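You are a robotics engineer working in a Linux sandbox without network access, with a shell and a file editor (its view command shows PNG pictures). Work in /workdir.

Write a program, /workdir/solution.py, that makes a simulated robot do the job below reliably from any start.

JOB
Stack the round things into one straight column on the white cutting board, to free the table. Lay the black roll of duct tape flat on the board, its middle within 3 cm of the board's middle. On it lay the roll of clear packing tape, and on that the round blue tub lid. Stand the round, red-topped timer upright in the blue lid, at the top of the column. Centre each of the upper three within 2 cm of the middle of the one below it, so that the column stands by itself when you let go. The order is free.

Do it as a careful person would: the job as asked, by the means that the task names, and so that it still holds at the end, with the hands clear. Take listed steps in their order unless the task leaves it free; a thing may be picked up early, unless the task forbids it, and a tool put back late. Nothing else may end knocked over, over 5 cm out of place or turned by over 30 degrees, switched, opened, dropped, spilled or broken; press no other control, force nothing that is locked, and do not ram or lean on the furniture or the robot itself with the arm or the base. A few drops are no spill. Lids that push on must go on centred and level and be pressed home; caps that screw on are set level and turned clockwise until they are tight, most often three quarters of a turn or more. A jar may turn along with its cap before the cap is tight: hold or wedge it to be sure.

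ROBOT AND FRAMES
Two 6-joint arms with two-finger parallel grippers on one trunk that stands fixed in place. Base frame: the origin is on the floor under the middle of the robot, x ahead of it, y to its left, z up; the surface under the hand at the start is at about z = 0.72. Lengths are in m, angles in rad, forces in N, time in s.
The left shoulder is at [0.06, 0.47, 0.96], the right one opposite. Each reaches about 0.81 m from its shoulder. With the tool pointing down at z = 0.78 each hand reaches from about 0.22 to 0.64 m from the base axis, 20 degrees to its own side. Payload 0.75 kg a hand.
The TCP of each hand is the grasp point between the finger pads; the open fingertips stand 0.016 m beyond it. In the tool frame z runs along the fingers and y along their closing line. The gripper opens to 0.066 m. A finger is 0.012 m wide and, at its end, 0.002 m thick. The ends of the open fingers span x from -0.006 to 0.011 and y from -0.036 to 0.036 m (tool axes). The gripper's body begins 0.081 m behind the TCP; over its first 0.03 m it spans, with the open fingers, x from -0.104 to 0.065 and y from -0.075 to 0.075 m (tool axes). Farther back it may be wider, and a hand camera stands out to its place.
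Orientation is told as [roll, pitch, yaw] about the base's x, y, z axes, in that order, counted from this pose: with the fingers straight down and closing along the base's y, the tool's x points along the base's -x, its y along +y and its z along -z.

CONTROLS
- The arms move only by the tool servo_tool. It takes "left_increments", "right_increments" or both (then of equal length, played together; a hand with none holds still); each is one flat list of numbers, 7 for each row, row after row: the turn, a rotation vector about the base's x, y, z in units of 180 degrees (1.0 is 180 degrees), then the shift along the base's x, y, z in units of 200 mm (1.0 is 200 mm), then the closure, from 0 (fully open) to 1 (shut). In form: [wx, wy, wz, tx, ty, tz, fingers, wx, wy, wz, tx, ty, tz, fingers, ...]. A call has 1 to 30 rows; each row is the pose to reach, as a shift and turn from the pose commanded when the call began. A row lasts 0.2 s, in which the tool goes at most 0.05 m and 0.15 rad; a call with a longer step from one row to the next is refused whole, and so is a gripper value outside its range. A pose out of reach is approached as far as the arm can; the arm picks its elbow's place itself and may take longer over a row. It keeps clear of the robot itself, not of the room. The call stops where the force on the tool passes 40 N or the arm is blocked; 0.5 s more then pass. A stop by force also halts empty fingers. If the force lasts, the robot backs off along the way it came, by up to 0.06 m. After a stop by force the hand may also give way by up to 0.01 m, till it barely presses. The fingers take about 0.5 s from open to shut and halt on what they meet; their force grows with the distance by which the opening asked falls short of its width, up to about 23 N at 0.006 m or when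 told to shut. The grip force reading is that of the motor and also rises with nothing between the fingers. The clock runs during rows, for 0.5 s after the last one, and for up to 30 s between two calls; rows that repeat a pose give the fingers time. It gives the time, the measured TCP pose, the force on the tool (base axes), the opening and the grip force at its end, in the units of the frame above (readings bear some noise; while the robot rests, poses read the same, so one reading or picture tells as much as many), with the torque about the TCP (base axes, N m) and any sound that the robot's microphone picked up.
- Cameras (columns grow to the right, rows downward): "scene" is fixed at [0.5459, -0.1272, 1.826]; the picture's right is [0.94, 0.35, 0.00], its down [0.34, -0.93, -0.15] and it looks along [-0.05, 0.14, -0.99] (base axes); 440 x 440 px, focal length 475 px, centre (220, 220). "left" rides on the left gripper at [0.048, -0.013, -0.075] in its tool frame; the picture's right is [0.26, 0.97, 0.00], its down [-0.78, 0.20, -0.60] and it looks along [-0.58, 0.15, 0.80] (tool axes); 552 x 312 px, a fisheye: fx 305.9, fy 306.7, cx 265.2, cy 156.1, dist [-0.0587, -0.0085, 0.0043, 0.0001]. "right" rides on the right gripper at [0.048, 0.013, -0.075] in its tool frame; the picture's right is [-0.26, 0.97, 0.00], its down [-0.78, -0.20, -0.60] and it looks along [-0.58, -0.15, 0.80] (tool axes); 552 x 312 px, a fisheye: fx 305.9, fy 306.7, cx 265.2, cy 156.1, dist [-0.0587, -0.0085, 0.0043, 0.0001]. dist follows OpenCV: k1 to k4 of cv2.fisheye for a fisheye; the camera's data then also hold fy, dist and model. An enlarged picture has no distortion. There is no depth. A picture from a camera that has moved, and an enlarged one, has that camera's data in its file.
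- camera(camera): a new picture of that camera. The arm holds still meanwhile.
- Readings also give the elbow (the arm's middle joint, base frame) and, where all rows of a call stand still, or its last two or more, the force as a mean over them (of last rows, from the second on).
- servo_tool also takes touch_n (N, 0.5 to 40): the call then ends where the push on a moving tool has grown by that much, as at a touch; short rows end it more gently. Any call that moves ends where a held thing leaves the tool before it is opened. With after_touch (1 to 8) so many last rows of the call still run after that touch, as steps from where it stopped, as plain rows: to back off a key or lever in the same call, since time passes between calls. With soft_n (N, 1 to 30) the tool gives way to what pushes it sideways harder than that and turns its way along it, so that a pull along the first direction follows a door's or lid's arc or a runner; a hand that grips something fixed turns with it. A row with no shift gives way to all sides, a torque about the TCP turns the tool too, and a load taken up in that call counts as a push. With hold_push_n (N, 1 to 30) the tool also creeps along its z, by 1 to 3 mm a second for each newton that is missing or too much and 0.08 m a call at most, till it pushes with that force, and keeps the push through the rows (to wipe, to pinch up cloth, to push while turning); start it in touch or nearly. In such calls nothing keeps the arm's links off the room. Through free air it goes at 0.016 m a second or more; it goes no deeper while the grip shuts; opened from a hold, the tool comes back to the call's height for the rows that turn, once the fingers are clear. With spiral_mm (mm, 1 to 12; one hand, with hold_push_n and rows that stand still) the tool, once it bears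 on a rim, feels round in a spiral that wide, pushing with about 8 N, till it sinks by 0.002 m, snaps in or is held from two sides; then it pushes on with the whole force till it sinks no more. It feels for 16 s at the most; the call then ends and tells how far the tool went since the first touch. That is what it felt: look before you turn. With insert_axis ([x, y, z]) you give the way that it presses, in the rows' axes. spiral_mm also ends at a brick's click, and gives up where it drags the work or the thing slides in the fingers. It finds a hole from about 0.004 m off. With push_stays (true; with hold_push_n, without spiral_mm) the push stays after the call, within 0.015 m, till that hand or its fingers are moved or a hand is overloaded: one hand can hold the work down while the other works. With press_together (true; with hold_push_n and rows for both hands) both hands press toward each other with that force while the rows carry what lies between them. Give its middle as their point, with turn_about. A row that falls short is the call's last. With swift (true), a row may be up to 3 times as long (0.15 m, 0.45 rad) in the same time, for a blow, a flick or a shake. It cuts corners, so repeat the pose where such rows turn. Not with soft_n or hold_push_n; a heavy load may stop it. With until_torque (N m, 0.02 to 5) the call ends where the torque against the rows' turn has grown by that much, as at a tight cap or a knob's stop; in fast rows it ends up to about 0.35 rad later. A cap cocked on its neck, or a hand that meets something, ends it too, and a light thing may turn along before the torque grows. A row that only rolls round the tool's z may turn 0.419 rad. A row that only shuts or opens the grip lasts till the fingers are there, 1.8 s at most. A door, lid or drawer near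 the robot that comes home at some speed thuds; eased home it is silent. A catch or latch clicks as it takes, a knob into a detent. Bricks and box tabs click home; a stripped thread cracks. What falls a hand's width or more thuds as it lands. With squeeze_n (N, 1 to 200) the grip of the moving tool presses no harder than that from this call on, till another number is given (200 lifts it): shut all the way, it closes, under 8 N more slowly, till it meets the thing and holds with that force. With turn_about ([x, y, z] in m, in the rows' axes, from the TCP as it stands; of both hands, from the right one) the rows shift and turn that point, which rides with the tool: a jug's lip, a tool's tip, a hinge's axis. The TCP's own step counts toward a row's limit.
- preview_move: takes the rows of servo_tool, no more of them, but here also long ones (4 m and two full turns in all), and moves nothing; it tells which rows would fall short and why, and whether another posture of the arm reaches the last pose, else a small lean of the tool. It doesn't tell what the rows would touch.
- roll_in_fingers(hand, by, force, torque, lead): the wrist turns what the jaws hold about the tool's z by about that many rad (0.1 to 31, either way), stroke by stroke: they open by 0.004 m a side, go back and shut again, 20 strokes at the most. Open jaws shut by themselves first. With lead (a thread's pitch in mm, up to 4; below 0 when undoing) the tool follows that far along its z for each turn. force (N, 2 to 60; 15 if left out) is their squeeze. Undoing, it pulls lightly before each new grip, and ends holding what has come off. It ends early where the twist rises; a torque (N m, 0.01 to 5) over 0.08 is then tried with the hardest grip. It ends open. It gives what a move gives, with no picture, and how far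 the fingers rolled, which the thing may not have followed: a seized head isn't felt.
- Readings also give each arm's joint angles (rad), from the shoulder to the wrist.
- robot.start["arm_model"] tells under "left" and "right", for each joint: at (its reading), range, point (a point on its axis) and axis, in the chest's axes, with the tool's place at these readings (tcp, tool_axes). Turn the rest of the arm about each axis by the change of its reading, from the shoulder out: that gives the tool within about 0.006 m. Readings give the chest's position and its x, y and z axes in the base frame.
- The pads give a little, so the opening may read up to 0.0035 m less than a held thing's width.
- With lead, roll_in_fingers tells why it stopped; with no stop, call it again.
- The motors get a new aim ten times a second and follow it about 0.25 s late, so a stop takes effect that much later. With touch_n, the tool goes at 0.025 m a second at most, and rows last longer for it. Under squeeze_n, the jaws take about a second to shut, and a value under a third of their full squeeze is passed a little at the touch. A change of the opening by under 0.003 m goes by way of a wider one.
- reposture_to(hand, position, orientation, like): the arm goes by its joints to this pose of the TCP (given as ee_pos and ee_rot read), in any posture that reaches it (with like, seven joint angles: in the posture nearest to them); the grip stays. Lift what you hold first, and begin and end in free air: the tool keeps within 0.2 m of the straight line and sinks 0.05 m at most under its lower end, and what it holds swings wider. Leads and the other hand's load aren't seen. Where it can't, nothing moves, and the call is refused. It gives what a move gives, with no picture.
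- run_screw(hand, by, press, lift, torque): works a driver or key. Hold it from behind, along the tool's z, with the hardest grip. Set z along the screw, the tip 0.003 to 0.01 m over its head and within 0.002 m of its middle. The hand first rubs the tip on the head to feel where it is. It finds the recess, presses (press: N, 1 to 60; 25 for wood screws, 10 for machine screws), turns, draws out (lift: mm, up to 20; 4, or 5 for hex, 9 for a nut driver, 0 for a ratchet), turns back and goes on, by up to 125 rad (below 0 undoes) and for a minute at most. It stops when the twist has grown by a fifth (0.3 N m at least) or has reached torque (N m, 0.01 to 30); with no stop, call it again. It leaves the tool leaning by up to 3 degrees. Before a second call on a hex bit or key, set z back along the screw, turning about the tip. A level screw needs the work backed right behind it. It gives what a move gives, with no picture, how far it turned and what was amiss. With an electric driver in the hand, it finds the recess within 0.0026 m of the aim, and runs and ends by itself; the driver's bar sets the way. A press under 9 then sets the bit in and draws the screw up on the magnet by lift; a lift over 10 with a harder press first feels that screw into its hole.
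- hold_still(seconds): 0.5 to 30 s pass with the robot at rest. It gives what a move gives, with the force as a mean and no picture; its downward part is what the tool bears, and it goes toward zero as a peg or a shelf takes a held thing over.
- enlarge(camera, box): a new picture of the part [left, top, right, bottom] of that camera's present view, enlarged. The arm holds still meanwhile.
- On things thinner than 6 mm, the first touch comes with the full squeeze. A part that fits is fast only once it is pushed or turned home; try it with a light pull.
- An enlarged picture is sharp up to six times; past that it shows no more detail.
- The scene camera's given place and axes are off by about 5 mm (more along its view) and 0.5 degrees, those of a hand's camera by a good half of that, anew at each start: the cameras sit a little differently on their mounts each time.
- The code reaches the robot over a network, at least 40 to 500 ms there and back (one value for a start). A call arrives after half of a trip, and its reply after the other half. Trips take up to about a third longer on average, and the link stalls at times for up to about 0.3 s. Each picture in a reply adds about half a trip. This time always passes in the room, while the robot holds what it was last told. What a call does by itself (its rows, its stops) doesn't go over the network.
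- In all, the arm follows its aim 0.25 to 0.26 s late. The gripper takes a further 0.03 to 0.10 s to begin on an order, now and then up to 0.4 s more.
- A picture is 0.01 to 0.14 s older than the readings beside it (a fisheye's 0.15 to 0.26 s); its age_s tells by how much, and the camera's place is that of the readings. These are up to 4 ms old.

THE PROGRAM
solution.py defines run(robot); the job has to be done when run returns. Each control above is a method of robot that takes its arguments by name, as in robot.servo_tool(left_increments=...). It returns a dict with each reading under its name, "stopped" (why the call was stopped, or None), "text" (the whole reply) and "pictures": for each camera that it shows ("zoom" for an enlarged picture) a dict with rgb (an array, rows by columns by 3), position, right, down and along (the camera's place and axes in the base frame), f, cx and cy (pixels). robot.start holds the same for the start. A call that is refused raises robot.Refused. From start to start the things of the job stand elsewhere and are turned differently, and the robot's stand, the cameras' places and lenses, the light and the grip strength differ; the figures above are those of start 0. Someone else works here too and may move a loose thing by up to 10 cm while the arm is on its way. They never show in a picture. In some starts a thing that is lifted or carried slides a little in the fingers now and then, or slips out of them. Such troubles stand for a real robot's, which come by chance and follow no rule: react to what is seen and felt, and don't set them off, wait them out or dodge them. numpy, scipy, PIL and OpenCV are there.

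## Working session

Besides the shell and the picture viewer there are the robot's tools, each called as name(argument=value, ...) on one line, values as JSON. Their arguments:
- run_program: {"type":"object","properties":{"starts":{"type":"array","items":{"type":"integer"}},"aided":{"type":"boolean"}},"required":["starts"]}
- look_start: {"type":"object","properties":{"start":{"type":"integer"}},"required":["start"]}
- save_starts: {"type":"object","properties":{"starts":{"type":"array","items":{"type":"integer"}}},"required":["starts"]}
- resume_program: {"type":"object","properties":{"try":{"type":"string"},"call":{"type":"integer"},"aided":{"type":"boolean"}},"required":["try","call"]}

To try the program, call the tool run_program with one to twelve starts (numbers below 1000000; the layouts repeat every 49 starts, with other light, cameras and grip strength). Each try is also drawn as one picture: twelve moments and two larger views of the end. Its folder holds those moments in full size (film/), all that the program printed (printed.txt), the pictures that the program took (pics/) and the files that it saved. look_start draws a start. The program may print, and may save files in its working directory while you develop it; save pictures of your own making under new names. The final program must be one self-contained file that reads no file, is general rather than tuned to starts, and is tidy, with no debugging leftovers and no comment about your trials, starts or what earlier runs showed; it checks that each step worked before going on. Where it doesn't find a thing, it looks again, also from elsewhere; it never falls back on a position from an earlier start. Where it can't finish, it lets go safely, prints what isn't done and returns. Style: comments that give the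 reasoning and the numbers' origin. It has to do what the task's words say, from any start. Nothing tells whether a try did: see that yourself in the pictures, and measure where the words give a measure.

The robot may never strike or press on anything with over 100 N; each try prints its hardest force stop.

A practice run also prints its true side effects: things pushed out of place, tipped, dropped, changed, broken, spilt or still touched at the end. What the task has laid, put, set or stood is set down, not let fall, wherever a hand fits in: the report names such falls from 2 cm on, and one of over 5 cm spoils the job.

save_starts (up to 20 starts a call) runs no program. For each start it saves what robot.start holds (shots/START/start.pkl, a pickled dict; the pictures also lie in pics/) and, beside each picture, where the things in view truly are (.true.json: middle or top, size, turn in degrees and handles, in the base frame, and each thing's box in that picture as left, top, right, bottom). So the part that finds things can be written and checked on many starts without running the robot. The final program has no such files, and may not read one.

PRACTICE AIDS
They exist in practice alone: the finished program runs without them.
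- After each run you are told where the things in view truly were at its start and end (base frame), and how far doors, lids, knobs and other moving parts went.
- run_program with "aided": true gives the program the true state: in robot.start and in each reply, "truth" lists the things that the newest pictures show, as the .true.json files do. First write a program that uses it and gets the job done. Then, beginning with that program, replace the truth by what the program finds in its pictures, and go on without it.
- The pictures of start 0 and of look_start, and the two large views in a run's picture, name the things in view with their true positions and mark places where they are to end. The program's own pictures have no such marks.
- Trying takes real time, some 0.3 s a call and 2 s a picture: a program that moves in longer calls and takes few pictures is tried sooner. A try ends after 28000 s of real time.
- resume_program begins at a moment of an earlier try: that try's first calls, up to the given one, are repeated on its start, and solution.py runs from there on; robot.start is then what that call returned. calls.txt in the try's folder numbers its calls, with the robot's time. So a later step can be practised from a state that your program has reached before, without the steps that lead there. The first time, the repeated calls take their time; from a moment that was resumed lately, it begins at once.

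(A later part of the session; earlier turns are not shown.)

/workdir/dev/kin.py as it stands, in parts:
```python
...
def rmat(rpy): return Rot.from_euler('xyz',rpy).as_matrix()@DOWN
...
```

View /workdir/dev/a.png

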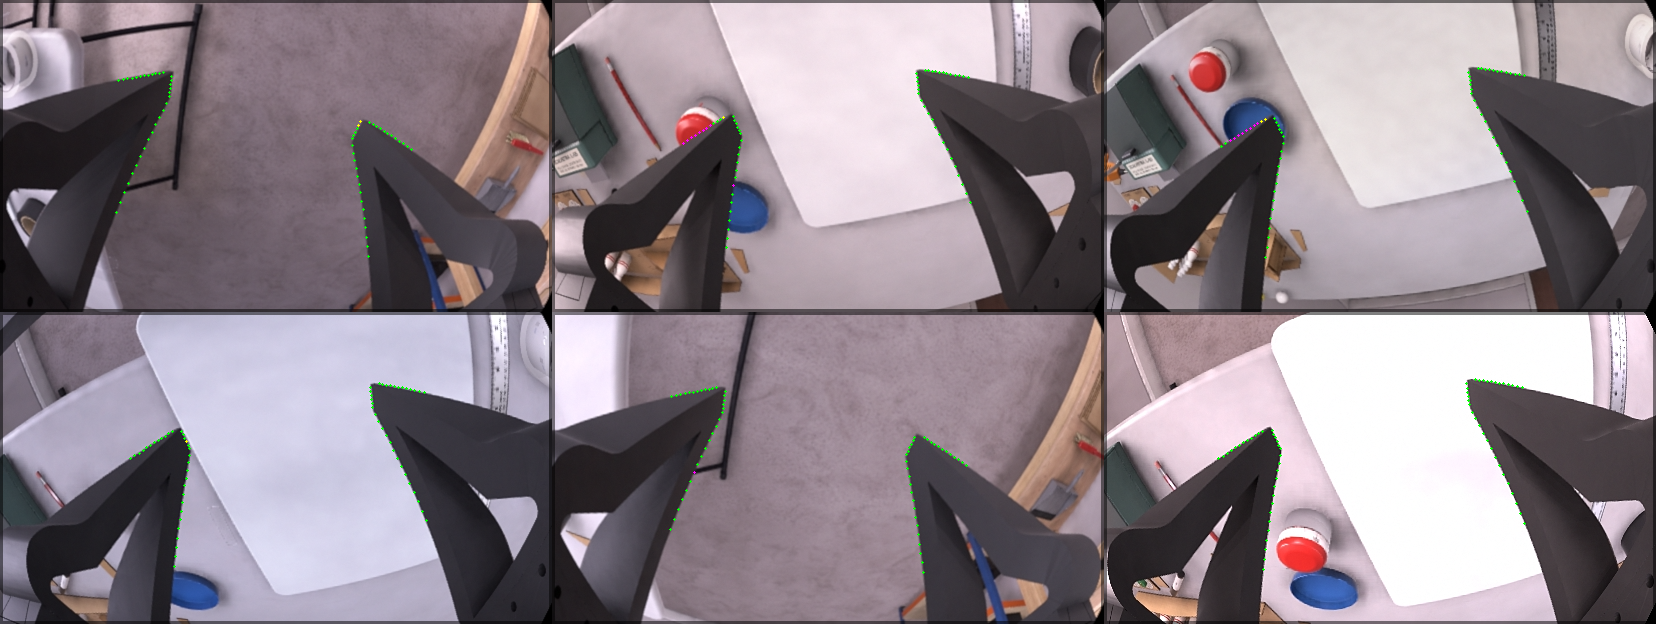

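```bash
cd /workdir && ls -R src dev | head -50 && cat src/10_head.py src/20_vision.py
```

```text
dev:
a.png
b.png
base0.py
c.png
common.py
e1.py
e2.py
e3.py
fingerfit.py
kin.py
mont.py
p.png
plot.py
sheet.py
t1.py
thingfit.py

src:
10_head.py
20_vision.py
30_things.py
40_arm.py
"""Stack duct tape, packing tape, tub lid and timer into one column on the cutting board.

Each thing is found in the scene camera, measured again in the hand camera just before it is
gripped, carried low, set down by feel and measured once more where it stands. The rolls and the
lid are wider than the gripper and are pinched at their wall; the timer is gripped across its
middle. Where no single arm reaches both ends of the way, the thing changes hands on the board.
"""
from collections import namedtuple
from dataclasses import dataclass

import cv2
import numpy as np
from scipy.optimize import least_squares
from scipy.spatial.transform import Rotation

TABLE_Z = 0.72                  # given with the task
BOARD_Z = TABLE_Z + 0.0115      # the board is 11.5 mm thick
UP = np.array([0.0, 0.0, 1.0])


class Trouble(Exception):
    """A step did not work out; the text says what was seen or felt."""


def unit(v):
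    return v / np.linalg.norm(v, axis=-1, keepdims=True)


def at_height(point, z):
    return np.array([point[0], point[1], z])


def apart(a, b):
    """Distance between two places as seen from above."""
    return float(np.hypot(a[0] - b[0], a[1] - b[1]))


def ring_of(radius, count):
    """Points on a level circle round the origin."""
    angle = np.linspace(0, 2 * np.pi, count, endpoint=False)
    return radius * np.stack([np.cos(angle), np.sin(angle), np.zeros(count)], axis=1)


# ----------------------------------------------------------------------------------------------
# Seeing: known outlines are laid onto the edges in a picture
# ----------------------------------------------------------------------------------------------

GREY, BLUE, RED = range(3)                  # the tones of a picture
MORE, LESS, EITHER, LINE = range(4)         # an edge: more or less of its tone inside, or a dark line


class View:
    """A picture and its camera. Tones are shares of the picture's bright level."""

    def __init__(self, picture, position=None, axes=None):
        self.picture = picture
        self.position = np.array(picture["position"] if position is None else position, float)
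        self.axes = np.array([picture[k] for k in ("right", "down", "along")] if axes is None else axes, float)
        rgb = cv2.GaussianBlur(picture["rgb"].astype(np.float32), (0, 0), 0.7)
        grey = rgb.mean(axis=2)
        level = max(np.percentile(grey, 85), 40.0)
        red, green, blue = (rgb[..., i] for i in range(3))
        self.tones = np.stack([grey, blue - red, red - green]) / np.float32(level)
        self.shares = rgb / (rgb.sum(axis=2, keepdims=True) + 15.0)
        self.clear = np.zeros(grey.shape, np.uint8)     # 1 where neither border nor finger is in the way
        self.clear[3:-3, 3:-3] = 1

    def project(self, points):
        c = self.picture
        v = (points - self.position) @ self.axes.T
        if c.get("model") == "fisheye":
            radius = np.hypot(v[..., 0], v[..., 1]) + 1e-9
            angle = np.minimum(np.arctan2(radius, v[..., 2]), 1.5)
            scale = angle * (1 + sum(k * angle ** (2 * i + 2) for i, k in enumerate(c["dist"]))) / radius
        else:
            scale = 1.0 / np.maximum(v[..., 2], 1e-3)
        return v[..., :2] * scale[..., None] * [c["f"], c.get("fy", c["f"])] + [c["cx"], c["cy"]]

    def scale_at(self, point):
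        """Pixels for each metre at this point's distance."""
        return self.picture["f"] / np.linalg.norm(point - self.position)

    def cells(self, pixels):
        """Row and column of these pixels, kept inside the picture."""
        rows, columns = self.clear.shape
        return (np.clip(np.rint(pixels[..., 1]), 0, rows - 1).astype(int),
                np.clip(np.rint(pixels[..., 0]), 0, columns - 1).astype(int))

    def sample(self, image, pixels):
        """The image's values at a two-dimensional array of pixels, interpolated."""
        pixels = pixels.astype(np.float32)
        return cv2.remap(image, pixels[..., 0], pixels[..., 1], cv2.INTER_LINEAR, borderMode=cv2.BORDER_REPLICATE)


@dataclass
class Outline:
    """Points on the edges of a shape, in its own frame; each field has one entry for each point."""
    points: np.ndarray
    along: np.ndarray       # the edge's direction
    outward: np.ndarray     # across the edge, away from the inside
    faces: np.ndarray       # normals of the two faces that meet here; seen if just one faces the camera
    tone: np.ndarray
    kind: np.ndarray
    contrast: np.ndarray    # the least change of tone that counts as this edge
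    main: np.ndarray        # whether the edge is sure to show, so that a fit can be judged by it

    @classmethod
    def of(cls, points, along, outward, tone, kind, contrast, main=True, faces=None):
        count = len(points)
        if faces is None:
            faces = np.tile([UP, -UP], (count, 1, 1))
        vectors = (np.broadcast_to(v, (count, 3)) for v in (points, along, outward))
        return cls(*vectors, faces, *(np.full(count, x) for x in (tone, kind, contrast, main)))

    def __add__(self, other):
        return Outline(*(np.concatenate(pair) for pair in zip(vars(self).values(), vars(other).values())))

    def seen(self, view, place, turn):
        """Pixels, outward normals and visibility of the points; `place` may be a list of places."""
        points = np.asarray(place)[..., None, :] + self.points @ turn.T
        pixels = view.project(points)
        along = view.project(points + 1e-3 * self.along @ turn.T) - pixels
        outward = view.project(points + 1e-3 * self.outward @ turn.T) - pixels
        normals = unit(along[..., ::-1] * [1, -1] + 1e-9)
        normals *= np.where((normals * outward).sum(-1, keepdims=True) < 0, -1, 1)
        facing = ((view.position - points)[..., None, :] * (self.faces @ turn.T)).sum(-1) > 0
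        shows = facing[..., 0] != facing[..., 1]
        return pixels, normals, shows, view.clear[view.cells(pixels)] > 0


def rim(radius, height, tone, kind, contrast, main=True, faces=None):
    """A level circle. `faces` gives the slopes (degrees) of the normals of the faces that meet in it."""
    outward = ring_of(1.0, 56)
    if faces is not None:
        faces = np.stack([np.cos(a) * outward + np.sin(a) * UP for a in np.radians(faces)], axis=1)
    return Outline.of(radius * outward + height * UP, np.cross(UP, outward), outward, tone, kind, contrast, main, faces)


def stroke(start, end, outward, count, kind, contrast):
    """A straight grey edge."""
    start, end = np.array(start, float), np.array(end, float)
    points = start + np.linspace(0, 1, count)[:, None] * (end - start)
    return Outline.of(points, unit(end - start), np.array(outward, float), GREY, kind, contrast)


def likely_places(view, outline, places, turns, step, count):
    """The few (place, turn) pairs of a grid at which the outline meets the most edges that run its way."""
    size = 2 * int(np.ceil(0.6 * step * view.scale_at(places.mean(axis=0)))) + 1
    blot = cv2.getStructuringElement(cv2.MORPH_ELLIPSE, (size, size))
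    directions = np.arange(16) * np.pi / 8
    slopes = np.zeros((3, 16, *view.clear.shape), np.float32)
    for tone in set(outline.tone):
        dx, dy = (cv2.Sobel(view.tones[tone], cv2.CV_32F, *order) / 4 for order in ((1, 0), (0, 1)))
        strength, direction = np.hypot(dx, dy), np.arctan2(dy, dx)
        for i, way in enumerate(directions):
            slopes[tone, i] = cv2.dilate((strength * (np.cos(direction - way) > 0.93)).astype(np.float32), blot)
    scores = np.zeros((len(turns), len(places)))
    for t, turn in enumerate(turns):
        for first in range(0, len(places), 2000):
            pixels, normals, shows, clear = outline.seen(view, places[first:first + 2000], turn)
            way = np.rint(np.arctan2(normals[..., 1], normals[..., 0]) * 8 / np.pi).astype(int)
            cells = view.cells(pixels)
            rising = slopes[(outline.tone, way % 16, *cells)] * (outline.kind != MORE)
            falling = slopes[(outline.tone, (way + 8) % 16, *cells)] * (outline.kind != LESS)
            slope = np.maximum(rising, falling)
            worth = slope / (slope + outline.contrast) * (shows & clear)
            # Hidden points count a little against a place, or a scrap of edge at the border would win.
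            scores[t, first:first + 2000] = worth.sum(-1) / (1 + (shows * np.where(clear, 1.0, 0.4)).sum(-1))
    best = []
    for _ in range(count):
        t, i = np.unravel_index(np.argmax(scores), scores.shape)
        if scores[t, i] <= 0:
            break
        best.append((places[i], turns[t]))
        scores[:, np.linalg.norm(places - places[i], axis=1) < 3.5 * step] = 0
    return best


def nearest_edges(view, outline, pixels, normals, reach):
    """For each point, how far along its normal (px) its edge lies, and whether there is one."""
    offsets = np.arange(-reach - 3.0, reach + 3.01, 0.5)
    line = pixels[:, None] + offsets[:, None] * normals[:, None]
    values = np.choose(outline.tone[:, None], [view.sample(tone, line) for tone in view.tones])
    fall = values[:, 3:-9] - values[:, 9:-3]                                    # across 3 px
    dip = np.minimum(values[:, :-12], values[:, 12:]) - values[:, 6:-6]         # against 3 px each side
    response = np.choose(outline.kind[:, None], [fall, -fall, np.abs(fall), dip])
    offsets = offsets[6:-6]
    peaks = (response[:, 1:-1] >= response[:, :-2]) & (response[:, 1:-1] >= response[:, 2:])
    best = np.argmax(response[:, 1:-1] * peaks * np.exp(-(offsets[1:-1] / reach) ** 2), axis=1) + 1
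    before, peak, after = (response[np.arange(len(best)), best + i] for i in (-1, 0, 1))
    between = np.clip((after - before) / (2 * np.maximum(2 * peak - before - after, 1e-6)), -1, 1)
    return offsets[best] + 0.5 * between, (peak > outline.contrast) & (peak >= np.maximum(before, after))


Fit = namedtuple("Fit", "place turn support in_view")


def snap(view, outline, place, turn, freedom):
    """Pull the outline onto the picture's edges.

    `freedom` tells how far it is expected to shift along (m) and turn about (rad) x, y and z.
    The fit's support is the share of the main points in view that end within 1.2 px of an edge.
    """
    def posed(x):
        change = x * freedom
        return place + change[:3], Rotation.from_rotvec(change[3:]).as_matrix() @ turn

    x = np.zeros(6)
    for reach in (9, 6, 4, 3, 3):
        pixels, normals, shows, clear = outline.seen(view, *posed(x))
        offsets, found = nearest_edges(view, outline, pixels, normals, reach)
        use = shows & clear & found
        if use.sum() < 10:
            return Fit(place, turn, 0.0, 0.0)
        goals = pixels[use] + offsets[use, None] * normals[use]

        def misfit(x, points=outline.points[use], goals=goals, normals=normals[use], soft=reach / 4):
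            where, turned = posed(x)
            miss = ((view.project(where + points @ turned.T) - goals) * normals).sum(-1)
            return np.r_[np.sign(miss) * soft * np.sqrt(np.log1p((miss / soft) ** 2)), x]

        x = least_squares(misfit, x, max_nfev=15).x
    pixels, normals, shows, clear = outline.seen(view, *posed(x))
    offsets, found = nearest_edges(view, outline, pixels, normals, 3)
    judged = shows & clear & outline.main
    support = (judged & found & (np.abs(offsets) < 1.2)).sum() / max(judged.sum(), 1)
    return Fit(*posed(x), support, judged.sum() / max((shows & outline.main).sum(), 1))


def grid(low, high, step, heights):
    xs, ys = (np.arange(low[i], high[i] + step / 2, step) for i in (0, 1))
    return np.stack(np.meshgrid(xs, ys, heights), axis=-1).reshape(-1, 3)
```

```bash
cd /workdir && cat src/30_things.py src/40_arm.py
```

```text
# ----------------------------------------------------------------------------------------------
# The things; all sizes were measured in close pictures. A thing's place is the middle of its foot.
# ----------------------------------------------------------------------------------------------

@dataclass(eq=False)
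class Thing:
    name: str
    radius: float
    height: float
    seat: float             # height at which the next thing rests on it
    wall: float             # radius of the middle of the pinched wall; 0 if gripped across
    tip_height: float       # how high over its foot the fingertips grip
    held_width: tuple       # the opening's range with the thing in the fingers
    colour: object          # tells from the brightness and colour shares whether a pixel is of its top
    top: np.ndarray         # points on its top
    outline: Outline


def is_dark(grey, shares):
    return grey < 0.62


def is_pale(grey, shares):
    return (grey > 0.4) & (shares.max(-1) < 0.43)


def is_blue(grey, shares):
    return shares[..., 2] - shares[..., 0] > 0.12


def is_red(grey, shares):
    return shares[..., 0] - shares[..., 1] > 0.12


TOP_EDGE, FOOT_EDGE = (90, 0), (0, -90)
DUCT_TAPE = Thing(
    "duct tape", 0.0575, 0.048, 0.048, 0.048, 0.015, (0.012, 0.034), is_dark, ring_of(0.049, 12) + 0.048 * UP,
    rim(0.041, 0.048, GREY, MORE, 0.06)                         # the cardboard core against the black
    + rim(0.0575, 0.048, GREY, LESS, 0.06, faces=TOP_EDGE)
    + rim(0.0575, 0.0, GREY, LESS, 0.06, main=False, faces=FOOT_EDGE))
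PACKING_TAPE = Thing(
    "packing tape", 0.0525, 0.048, 0.048, 0.045, 0.015, (0.008, 0.030), is_pale, ring_of(0.046, 12) + 0.048 * UP,
    rim(0.0388, 0.048, GREY, LINE, 0.025)                       # the core's end; the clear film hardly shows
    + rim(0.0525, 0.048, GREY, EITHER, 0.025, main=False)
    + rim(0.0525, 0.0, GREY, EITHER, 0.025, main=False, faces=FOOT_EDGE))
LID = Thing(
    "tub lid", 0.055, 0.018, 0.002, 0.054, 0.005, (0.0008, 0.010), is_blue, ring_of(0.044, 12) + 0.005 * UP,
    rim(0.055, 0.018, BLUE, MORE, 0.05, faces=TOP_EDGE)
    + rim(0.055, 0.0, BLUE, MORE, 0.05, faces=FOOT_EDGE))
TIMER = Thing(
    "timer", 0.031, 0.062, 0.062, 0.0, 0.020, (0.052, 0.0645), is_red, ring_of(0.015, 12) + 0.062 * UP,
    rim(0.031, 0.047, RED, MORE, 0.08, faces=FOOT_EDGE)         # the red cap: foot, shoulder and top
    + rim(0.031, 0.055, RED, MORE, 0.08, faces=(0, 55))
    + rim(0.02, 0.062, RED, MORE, 0.08, faces=(55, 90)))
COLUMN = [DUCT_TAPE, PACKING_TAPE, LID, TIMER]

BOARD_HALF = (0.215, 0.145)


def board_outline():
    """The straight parts of the top face's edges; the corners are rounded over 0.025 m."""
    x, y = BOARD_HALF
    strokes = []
    for s in (1, -1):
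        strokes += [stroke([0.025 - x, s * y, 0], [x - 0.025, s * y, 0], [0, s, 0], 20, MORE, 0.03),
                    stroke([s * x, 0.025 - y, 0], [s * x, y - 0.025, 0], [s, 0, 0], 14, MORE, 0.03)]
    return sum(strokes[1:], strokes[0])


def finger_outline():
    """The open fingers as their camera sees them, in tool axes: end, far inner edge, near outer edge."""
    strokes = []
    for s in (1, -1):
        strokes += [stroke([-0.0009, s * 0.033, 0.016], [0.0068, s * 0.033, 0.016], [0, -s, 0], 6, LESS, 0.08),
                    stroke([-0.0026, s * 0.0332, 0.014], [-0.0161, s * 0.0369, -0.024], [0, -s, 0], 14, LESS, 0.08),
                    stroke([0.008, s * 0.036, 0.015], [0.012, s * 0.0436, -0.004], [1, 0, 1], 12, LESS, 0.08)]
    return sum(strokes[1:], strokes[0])


def finger_hull(side, opening, depths):
    """Corners of one finger's cross-sections at these distances behind its tip, in tool axes."""
    return np.array([[x, side * (opening / 2 + y), 0.016 - d] for d in depths
                     for x in (-0.002 - 0.36 * d, 0.008 + 0.25 * d) for y in (0.1 * d, 0.003 + 0.45 * d)])


BOARD, FINGERS = board_outline(), finger_outline()


# ----------------------------------------------------------------------------------------------
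# The arms
# ----------------------------------------------------------------------------------------------

TOOL_DOWN = np.diag([-1.0, 1.0, -1.0])      # the tool's axes at roll = pitch = yaw = 0
FULL_OPEN = 0.066
JOINTS = [0, 1, 3, 4, 5, 6]                 # the third of the seven readings is no real joint
# Friction leaves each joint this far (rad) behind its command. Measured in free air, and taken
# a tenth smaller: too little is made up by the next correction, too much would overshoot.
JOINT_LAG = np.array([0.0025, 0.016, 0.008, 0.002, 0.0035, 0.003])


class Pose(namedtuple("Pose", "point heading tilt")):
    """A pose of the TCP with a level closing line.

    The fingers lean by `tilt` from straight down towards the compass direction `heading`.
    Leaning about the closing line keeps the pads upright, so what they hold stays level.
    """

    @property
    def axes(self):
        ch, sh, ct, st = np.cos(self.heading), np.sin(self.heading), np.cos(self.tilt), np.sin(self.tilt)
        return np.array([[-ch * ct, -sh, ch * st], [-sh * ct, ch, sh * st], [-st, 0.0, -ct]])

    @property
    def ahead(self):
        return np.array([np.cos(self.heading), np.sin(self.heading), 0.0])

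    @property
    def left(self):
        return np.array([-np.sin(self.heading), np.cos(self.heading), 0.0])

    def shifted(self, by):
        return self._replace(point=self.point + by)

    def towards(self, other, share):
        return Pose(*(a + (b - a) * share for a, b in zip(self, other)))


class Arm:
    """One arm: its kinematics, its readings, and moves that allow for the joints' friction."""

    def __init__(self, robot, name, readings):
        self.robot, self.name, self.readings = robot, name, readings
        self.side = 1 if name == "left" else -1
        model = robot.start["arm_model"][name]
        chest, turn = np.array(robot.start["chest position"]), np.array(robot.start["chest axes"])
        self.rest = np.array(model["at"])[JOINTS]
        self.pivots = chest + np.array(model["point"])[JOINTS] @ turn
        self.spindles = unit(np.array(model["axis"])[JOINTS] @ turn)
        self.rest_tcp = chest + np.array(model["tcp"]) @ turn
        self.rest_axes = Rotation.from_matrix((np.array(model["tool_axes"]) @ turn).T).as_matrix()
        self.shoulder, elbow, wrist = self.pivots[[1, 2, 4]]
        self.upper_arm = np.linalg.norm(elbow - self.shoulder)
        self.forearm = np.linalg.norm(wrist - elbow)
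        self.hand_length = np.linalg.norm(self.rest_tcp - wrist)
        # How far from upright the upper arm leans with its joint at the end of its range.
        lean = np.arccos((elbow - self.shoulder)[2] / self.upper_arm)
        self.lean_limit = lean + model["range"][1][1] - model["at"][1]
        self.lag = np.zeros(6)
        self.opening = FULL_OPEN

    @property
    def point(self):
        return np.array(self.readings[self.name + "_ee_pos"])

    @property
    def axes(self):
        return Rotation.from_euler("xyz", self.readings[self.name + "_ee_rot"]).as_matrix() @ TOOL_DOWN

    @property
    def pose(self):
        axes = self.axes
        heading = np.arctan2(-axes[0, 1], axes[1, 1])
        return Pose(self.point, heading, np.arctan2(-axes[2, 0], -axes[2, 2]))

    @property
    def width(self):
        return self.readings[self.name + "_width"]

    @property
    def joints(self):
        return np.array(self.readings[self.name + "_joint angles"])[JOINTS]

    def forward(self, joints):
        """The TCP's place, axes and Jacobian at these joint angles."""
        turn, shift, pivots, spindles = np.eye(3), np.zeros(3), [], []
        steps = Rotation.from_rotvec(self.spindles * (joints - self.rest)[:, None]).as_matrix()
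        for step, pivot, spindle in zip(steps, self.pivots, self.spindles):
            pivots.append(turn @ pivot + shift)
            spindles.append(turn @ spindle)
            shift = shift + turn @ (pivot - step @ pivot)
            turn = turn @ step
        point = turn @ self.rest_tcp + shift
        jacobian = np.vstack([np.cross(spindles, point - np.array(pivots)).T, np.transpose(spindles)])
        return point, turn @ self.rest_axes, jacobian

    def inverse(self, pose, joints):
        """The joint angles for this pose that lie nearest to the given ones."""
        for _ in range(20):
            point, axes, jacobian = self.forward(joints)
            miss = np.r_[pose.point - point, Rotation.from_matrix(pose.axes @ axes.T).as_rotvec()]
            if np.abs(miss).max() < 1e-5:
                break
            step = np.linalg.solve(jacobian.T @ jacobian + 1e-5 * np.eye(6), jacobian.T @ miss)
            joints = joints + np.clip(step, -0.2, 0.2)
        return joints

    def wrist_of(self, pose):
        """The wrist's centre at this pose, from the shoulder."""
        return pose.point - self.hand_length * pose.axes[:, 2] - self.shoulder

    def span(self, height):
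        """How far out the wrist may go at this height over the shoulder.

        15 mm short of a straight elbow, where the arm would be hard to steer, and 0.05 rad short
        of the shoulder's end stop, which limits it when the wrist is low.
        """
        stretch = np.sqrt(max((self.upper_arm + self.forearm - 0.015) ** 2 - height ** 2, 0.0))
        lean = self.lean_limit - 0.05
        drop = max(self.upper_arm * np.cos(lean) - height, 0.0)
        return min(stretch, self.upper_arm * np.sin(lean) + np.sqrt(max(self.forearm ** 2 - drop ** 2, 0.0)))

    def reach_left(self, pose):
        """By how much (m) the arm could reach farther out; negative if the pose is too far."""
        wrist = self.wrist_of(pose)
        return self.span(wrist[2]) - np.hypot(wrist[0], wrist[1])

    def within_reach(self, pose):
        """The pose itself or, if it is too far, the nearest one at the same height."""
        return pose.shifted(min(self.reach_left(pose), 0.0) * unit(at_height(self.wrist_of(pose), 0.0)))

    def send(self, rows, **options):
        closure = 1.0 - self.opening / FULL_OPEN
        flat = [float(x) for row in rows for x in (*(row[:3] / np.pi), *(row[3:] / 0.2), closure)]
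        try:
            reply = self.robot.servo_tool(**{self.name + "_increments": flat}, **options)
        except self.robot.Refused as refusal:
            raise Trouble(f"a move of the {self.name} arm was refused: {refusal}") from None
        self.readings.update(reply)
        if reply["stopped"]:
            self.lag = np.zeros(6)      # a stop puts the command back to where the tool is
            raise Trouble(reply["stopped"])

    def play(self, poses):
        """Run through these poses, one a row, with each joint's lag added to its command."""
        joints, lag = self.joints, self.lag
        start, start_axes, _ = self.forward(joints + lag)
        rows, last = [], np.zeros(6)
        for pose in poses:
            before, joints = joints, self.inverse(self.within_reach(pose), joints)
            # The lag turns round with the joint, within the first 2 mm or so of the way.
            lag = np.clip(lag + 8.0 * (joints - before), -JOINT_LAG, JOINT_LAG)
            point, axes, _ = self.forward(joints + lag)
            row = np.r_[Rotation.from_matrix(axes @ start_axes.T).as_rotvec(), point - start]
            # A row may turn 0.15 rad and go 0.05 m at the most.
            parts = int(max(np.linalg.norm((row - last)[:3]) / 0.14, np.linalg.norm((row - last)[3:]) / 0.048)) + 1
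            rows += [last + (row - last) * (i + 1) / parts for i in range(parts)]
            last = row
        rows.append(last)               # one row at rest lets the arm settle
        done = np.zeros(6)
        for first in range(0, len(rows), 30):
            batch = rows[first:first + 30]
            undo = Rotation.from_rotvec(done[:3]).inv()
            self.send([np.r_[(Rotation.from_rotvec(r[:3]) * undo).as_rotvec(), r[3:] - done[3:]] for r in batch])
            done = batch[-1]
        self.lag = np.clip(joints + lag - self.joints, -JOINT_LAG, JOINT_LAG)

    def follow(self, waypoints, speed):
        """Go through the waypoints at about this speed (m/s), with a soft start and stop."""
        poses = [self.pose, *waypoints]
        # A turn counts as the way that a point 0.25 m out would go.
        legs = [max(np.linalg.norm(b.point - a.point), 0.25 * np.hypot(b.heading - a.heading, b.tilt - a.tilt), 1e-6)
                for a, b in zip(poses, poses[1:])]
        way = np.r_[0.0, np.cumsum(legs)]
        count = int(way[-1] / (0.2 * speed)) + 2
        rows = np.arange(count)
        pace = np.minimum(np.minimum(rows + 1, count - rows), 3.0)
        path = []
        for place in np.interp(np.cumsum(pace) / pace.sum() * way[-1], way, np.arange(len(poses))):
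            i = min(int(place), len(poses) - 2)
            path.append(poses[i].towards(poses[i + 1], place - i))
        self.play(path)

    def go(self, pose, speed=0.08, within=0.003):
        """Go straight to the pose and correct what is left, three times at the most."""
        self.follow([pose], speed)
        self.settle(pose, within)

    def settle(self, pose, within):
        for _ in range(3):
            miss = np.linalg.norm(self.within_reach(pose).point - self.point)
            if miss < within:
                return
            if miss > 0.02:             # four times what friction and load explain
                raise Trouble(f"the {self.name} hand stopped {miss * 1000:.0f} mm short of its aim")
            self.play([pose])

    def set_fingers(self, opening, rows=4):
        self.opening = opening
        self.send([np.zeros(6)] * rows)
```

```bash
cd /workdir && cat dev/common.py dev/thingfit.py dev/t1.py dev/mont.py dev/fingerfit.py
```

```text
import pickle,sys,glob,json,time
sys.path.insert(0,'/workdir/dev')
from mont import mont
def load(*files):
    src=''.join(open(f).read() for f in (files or sorted(glob.glob('/workdir/src/*.py'))))
    import types; m=types.ModuleType('sol'); sys.modules['sol']=m; exec(compile(src,'sol','exec'),m.__dict__); return m
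import numpy as np,cv2
np.set_printoptions(precision=4,suppress=True,linewidth=220)
def truths(r):
    tr=r['truth']; tr=tr['things'] if isinstance(tr,dict) else tr
    return {t['name']:t for t in tr if 'centre' in t}
def draw(S,view,outline,place,turn,im=None,k=1):
    if im is None:
        im=view.picture['rgb'][:,:,::-1].copy(); im[view.clear==0]//=2
        im=cv2.resize(im,None,fx=k,fy=k,interpolation=cv2.INTER_CUBIC)
    px,n,sh,cl=outline.seen(view,place,turn); off,f=S.nearest_edges(view,outline,px,n,3)
    for u,s,o,ff in zip(px,sh&cl,off,f):
        if s: cv2.circle(im,tuple(int(round((a+.5)*k-.5)) for a in u),1,(0,255,0) if ff and abs(o)<1.2 else (0,255,255) if ff else (255,0,255),-1)
    return im
from common import *
S=load(*[f'/workdir/src/{n}.py' for n in('10_head','20_vision','30_things')])
from kin import rmat
from scipy.optimize import least_squares
from scipy.spatial.transform import Rotation as Rot
I=np.eye(3)
N={'duct tape':S.DUCT_TAPE,'packing tape roll':S.PACKING_TAPE,'tub lid':S.LID,'kitchen timer':S.TIMER}
items={n:[] for n in N}
for st in [2,3,6,9,10,13,18,19]:
    start,L=pickle.load(open(f'/workdir/runs/006_start{st}/survey.pkl','rb'));M={}
    for h in('left','right'):
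        c=start['pictures'][h];R=rmat(start[h+'_ee_rot']);v=S.View(c,R.T@(c['position']-start[h+'_ee_pos']),np.array([c['right'],c['down'],c['along']])@R)
        p,_=S.likely_places(v,S.FINGERS,S.grid([-.01,-.01],[.01,.01],.002,np.arange(-.012,.0121,.002)),[I],.002,1)[0]
        f=S.snap(v,S.FINGERS,p,I,np.array([.01,.01,.01,0,0,0]));M[h]=(v.position-f.place,v.axes)
    T={}
    for tag,r in L:
        T.update(truths(r))
        if tag=='scene':continue
        kind,n=tag.split(' ',1);cam,c=list(r['pictures'].items())[0];th=N[n];t=S.at_height(T[n]['centre'],.72)
        if kind=='zoom':
            v=S.View(c);G=S.grid(t-.03,t+.03,.002,[.72]);step=.002;fr=np.array([.01,.01,.02,0,0,0]);R=I
        else:
            R=rmat(r[cam+'_ee_rot']);p=np.array(r[cam+'_ee_pos']);v=S.View(c,p+R@M[cam][0],M[cam][1]@R.T)
            for s in(1,-1):
                for d in((0,.02),(.02,.04),(.04,.06),(.06,.075)):
                    u=v.project(p+S.finger_hull(s,.066,d)@R.T).astype(np.int32);cv2.fillConvexPoly(v.clear,cv2.convexHull(u),0)
            v.clear=cv2.erode(v.clear,np.ones((9,9),'u1'))
            G=S.grid(t-.03,t+.03,.003,.72+np.arange(-.016,.0161,.004));step=.003;fr=np.array([.01,.01,.01,.06,.06,0])
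        F=max([S.snap(v,th.outline,p,I,fr) for p,_ in S.likely_places(v,th.outline,G,[I],step,3)],key=lambda f:f.support)
        rv=Rot.from_matrix(F.turn).as_rotvec()
        items[n].append((st,kind,v,F,fr,t,R))
pickle.dump({n:[(st,k,v.picture,v.position,v.axes,v.clear,tuple(F),fr,t) for st,k,v,F,fr,t,R in it] for n,it in items.items()},open('/workdir/dev/items.pkl','wb'))
for n,it in items.items():
    for kind in('zoom','far','near'):
        print(n,kind,' | '.join(f"{st}: {F.support:.2f} {F.in_view:.1f} {np.round((F.place-t)*1000).astype(int)} {np.round(np.degrees(Rot.from_matrix(F.turn).as_rotvec()[:2])).astype(int) if kind!='zoom' else ''}" for st,k,v,F,fr,t,R in it if k==kind))
mont([draw(S,v,N[n].outline,F.place,F.turn)[-376 if k=='zoom' else 0:][:312] for n,it in items.items() for st,k,v,F,fr,t,R in it if st==6],'/workdir/dev/a.png',3)
import pickle
np.set_printoptions(precision=4,suppress=True,linewidth=200)
LOG=[]
def run(robot):
    rd=dict(robot.start); L,R=Arm(robot,'left',rd),Arm(robot,'right',rd); T={}
    def shot(c,tag,box=None):
        r=robot.enlarge(camera=c,box=[int(b) for b in box]) if box is not None else robot.camera(camera=c)
        rd.update(r); LOG.append((tag,r))
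        tr=r['truth']; tr=tr['things'] if isinstance(tr,dict) else tr
        for t in tr:
            if 'centre' in t: T[t['name']]=t
        return r
    def go(a,P,v=0.08):
        a.follow([P],v); e=a.point-a.within_reach(P).point; a.settle(P,0.002); print(a.name,P.point,'err',e*1000,'after',(a.point-a.within_reach(P).point)*1000)
    try:
        for a in(L,R): go(a,Pose(np.array([0.27,a.side*0.70,1.0]),a.side*0.8,0),0.18)
        sc=shot('scene','scene')['pictures']['scene']
        names=['duct tape','packing tape roll','tub lid','kitchen timer']
        for n in names:
            d=np.array(T[n]['centre'])-sc['position']; z=d@sc['along']; u=np.array([sc['cx']+sc['f']*(d@sc['right'])/z,sc['cy']+sc['f']*(d@sc['down'])/z]); w=0.11*sc['f']/z
            u=np.clip(u,w,440-w); shot('scene','zoom '+n,[u[0]-w,u[1]-w,u[0]+w,u[1]+w])
        rng=np.random.default_rng(int(sc['f']*10))
        for n,a,g,top in zip(names,(L,L,R,R),(0.048,0.045,0.054,0),(0.768,0.768,0.738,0.783)):
            C=at_height(T[n]['centre'],top); az=np.arctan2(*(C-a.shoulder)[[1,0]]); dist=apart(C,a.shoulder)
            tilt=rng.uniform(0,0.6) if dist>0.42 else rng.uniform(0,0.2)
            if dist>0.58: tilt=max(tilt,np.arcsin((dist-0.56)/0.2))
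            P=Pose(C,az+rng.uniform(-.4,.4),tilt); side=rng.choice([-1,1])
            F=P._replace(tilt=min(tilt,0.4)); F=F.shifted(-F.axes@[-0.046,0,0.10])
            go(a,F._replace(point=at_height(F.point,0.95)),0.18); go(a,F); shot(a.name,'far '+n)
            if g: N=P.shifted(side*g*P.left-P.axes[:,2]*0.032/np.cos(tilt))
            else:
                N=P.shifted(-0.055*P.ahead-0.026*UP); go(a,N.shifted(0.05*UP))
            go(a,N); shot(a.name,'near '+n)
            go(a,N._replace(point=at_height(N.point,0.93)),0.15)
    finally: pickle.dump((robot.start,LOG),open('survey.pkl','wb'))
import sys,cv2,numpy as np
def mont(ims,out,cols=3,labels=None):
    H=max(i.shape[0] for i in ims);W=max(i.shape[1] for i in ims)
    o=[]
    for k,i in enumerate(ims):
        c=np.zeros((H,W,3),np.uint8);c[:i.shape[0],:i.shape[1]]=i
        if labels: cv2.putText(c,str(labels[k]),(4,14),0,0.45,(0,255,255),1)
        o.append(c)
    while len(o)%cols:o.append(o[0]*0)
    cv2.imwrite(out,np.vstack([np.hstack(o[i:i+cols]) for i in range(0,len(o),cols)]))
if __name__=='__main__':
    mont([cv2.imread(f) for f in sys.argv[3:]],sys.argv[1],int(sys.argv[2]),[f.split('/')[-1] for f in sys.argv[3:]])
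from common import *
S=load('/workdir/src/10_head.py','/workdir/src/20_vision.py')
from kin import rmat
from scipy.optimize import least_squares
def outline(m):
    xa,xb,dx,dy,dx2,dy2,ya=m;o=None
    for s in(1,-1):
        p=S.stroke([xb+.001,s*.033,.016],[xa-.001,s*.033,.016],[0,-s,0],6,S.LESS,.08)
        p=p+S.stroke([xb+dx*.002,s*(.033+dy*.002),.014],[xb+dx*.04,s*(.033+dy*.04),-.024],[0,-s,0],14,S.LESS,.08)
        p=p+S.stroke([xa+dx2*.001,s*(ya+dy2*.001),.015],[xa+dx2*.02,s*(ya+dy2*.02),-.004],[1,0,1],12,S.LESS,.08)
        o=p if o is None else o+p
    return o
V=[]
for i in range(39):
    s=pickle.load(open(f'/workdir/shots/{i}/start.pkl','rb'))
    for h in('left','right'):
        c=s['pictures'][h];R=rmat(s[h+'_ee_rot'])
        V.append(S.View(c,R.T@(c['position']-s[h+'_ee_pos']),np.array([c['right'],c['down'],c['along']])@R))
print('left',np.mean([v.position for v in V[::2]],0),'right',np.mean([v.position for v in V[1::2]],0),np.std([v.position for v in V[1::2]],0))
for k,v in enumerate(V): v.position=np.mean([u.position for u in V[k%2::2]],0)
m=np.array([.0073,-.0023,-.18,0.03,.3,.1,.034]);I=np.eye(3)
G=S.grid([-.01,-.01],[.01,.01],.002,np.arange(-.012,.0121,.002))
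T=[S.likely_places(v,outline(m),G,[I],.002,1)[0][0] for v in V]
for it in range(7):
    o=outline(m);F=[S.snap(v,o,t,I,np.array([.01,.01,.01,0,0,0])) for v,t in zip(V,T)];T=np.array([f.place for f in F]);C=[]
    for v,f in zip(V,F):
        px,n,sh,cl=o.seen(v,f.place,I);off,fo=S.nearest_edges(v,o,px,n,5);C.append((px+off[:,None]*n,n*(fo&cl)[:,None]))
    def res(x):
        P=outline(x[:7]).points;t=x[7:].reshape(-1,3)
        return np.r_[np.concatenate([((v.project(P+tt)-g)*n).sum(1) for v,tt,(g,n) in zip(V,t,C)]),t.ravel()/.003]
    x=least_squares(res,np.r_[m,T.ravel()],loss='soft_l1',x_scale=np.r_[.001,.001,.05,.05,.05,.05,.001,np.full(T.size,.001)],max_nfev=6).x;m=x[:7];T=x[7:].reshape(-1,3)
    print(m,'sup',np.percentile([f.support for f in F],[0,10,50]),'mean',T.mean(0),'std',T.std(0),'max',np.abs(T).max(0))
o=outline(m);idx=np.argsort([f.support for f in F])[[0,1,2,20,40,60]]
mont([draw(S,V[i],o,T[i],I) for i in idx],'/workdir/dev/a.png',3)
```

```bash
cd /workdir/dev && python - <<'E'
s=open('thingfit.py').read()
s=s.replace("M[h]=(v.position-f.place,v.axes)","M[h]=(v.position-f.place,v.axes,v.position)")
s=s.replace("R=rmat(r[cam+'_ee_rot']);p=np.array(r[cam+'_ee_pos']);v=","R=np.array([c['right'],c['down'],c['along']]).T@np.linalg.inv(M[cam][1].T);p=np.array(c['position'])-R@M[cam][2];v=")
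open('thingfit.py','w').write(s)
E
rm -f a.png; time python thingfit.py
```

```text
duct tape zoom 2: 0.99 1.0 [-4  5 10]  | 3: 1.00 1.0 [8 1 0]  | 6: 1.00 1.0 [ 6 -5 -2]  | 9: 0.98 1.0 [-2  2 -6]  | 10: 0.99 1.0 [-2 -6 -7]  | 13: 0.99 1.0 [-6  7 11]  | 18: 0.99 1.0 [ 2 -3  2]  | 19: 1.00 1.0 [ 10 -17  -1] 
duct tape far 2: 1.00 0.9 [ 0  0 -1] [0 0] | 3: 1.00 0.9 [ 0  0 -2] [1 0] | 6: 0.99 1.0 [1 4 0] [-3  2] | 9: 0.98 0.9 [2 1 3] [ 0 -1] | 10: 1.00 0.9 [ 3 -4  2] [-2 -1] | 13: 0.99 0.9 [-6  0 -9] [3 1] | 18: 1.00 1.0 [2 1 1] [-2 -1] | 19: 0.99 1.0 [-5  8 -8] [-1  3]
duct tape near 2: 1.00 0.6 [0 0 0] [0 0] | 3: 1.00 0.6 [-2  1 -3] [2 0] | 6: 0.97 0.7 [4 1 4] [-3  2] | 9: 1.00 0.7 [ 2 -8  5] [-2 -1] | 10: 0.99 0.8 [ 0 -2 -1] [-2 -1] | 13: 1.00 0.8 [-1 -4 -5] [3 0] | 18: 1.00 0.8 [-3 -3 -1] [-2  0] | 19: 1.00 0.8 [-2  7 -7] [-1  3]
packing tape roll zoom 2: 0.52 1.0 [ -9   7 -51]  | 3: 0.62 1.0 [  2   7 -63]  | 6: 0.38 1.0 [ 11  -7 -31]  | 9: 0.52 1.0 [ -3   2 -14]  | 10: 0.38 1.0 [ -4  -5 -12]  | 13: 0.48 1.0 [ -8  13 -46]  | 18: 0.46 1.0 [ 1  0 -6]  | 19: 0.50 1.0 [  8  -9 -69] 
packing tape roll far 2: 0.57 1.0 [ 1  0 -1] [0 0] | 6: 0.46 1.0 [-7  5 -5] [-1  2] | 13: 0.43 1.0 [-2  2 -5] [ 5 -3] | 18: 0.45 1.0 [ 3 -3 -1] [-1  2]
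packing tape roll near 2: 0.44 0.8 [ 0  0 -1] [0 1] | 6: 0.61 0.6 [3 2 0] [-1 -2] | 13: 0.61 0.6 [  0  -2 -10] [-1  2] | 18: 0.49 0.8 [  2 -14  -3] [-3  3]
tub lid zoom 2: 0.54 1.0 [-15  -9 -15]  | 3: 0.93 1.0 [ -1  -6 -17]  | 6: 0.75 1.0 [  7 -16 -19]  | 9: 0.73 1.0 [  6  -7 -28]  | 10: 0.61 1.0 [ -4 -15 -25]  | 13: 0.98 1.0 [-5  6  3]  | 18: 0.82 1.0 [  5  -7 -19]  | 19: 0.66 1.0 [  3 -25 -14] 
tub lid far 2: 0.94 0.9 [ 5  0 -3] [0 2] | 6: 0.96 0.9 [ 4 -1 -4] [-1  2] | 13: 0.84 0.9 [ 7  1 -2] [3 3] | 18: 0.94 0.9 [ 9 -1  8] [ 2 -1]
tub lid near 2: 1.00 0.4 [ 8 -1 -4] [-2  3] | 6: 0.92 0.4 [ 0 -6 -3] [-2  2] | 13: 0.92 0.5 [1 0 0] [1 0] | 18: 0.75 0.7 [-1  3  3] [ 3 -1]
kitchen timer zoom 2: 0.89 1.0 [-26 -14 -34]  | 3: 0.91 1.0 [ -9  -9 -34]  | 6: 0.84 1.0 [ -2 -24 -41]  | 9: 0.84 1.0 [  3 -13 -47]  | 10: 0.96 1.0 [-10 -15 -31]  | 13: 0.95 1.0 [-13   2 -19]  | 18: 1.00 1.0 [  1  -6 -17]  | 19: 0.96 1.0 [ -4 -24 -27] 
kitchen timer far 2: 1.00 1.0 [ 4  2 -8] [0 1] | 6: 0.96 1.0 [-2  7 -8] [1 2] | 18: 1.00 1.0 [ 9 -1 -3] [ 0 -1]
kitchen timer near 2: 0.87 0.8 [ 3 -1 -2] [-1  3] | 6: 0.82 0.7 [-1  5 -1] [1 4] | 18: 0.78 0.7 [ 2 -5  3] [-1  1]
real	0m42.301s
user	0m37.799s
sys	0m4.638s
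```

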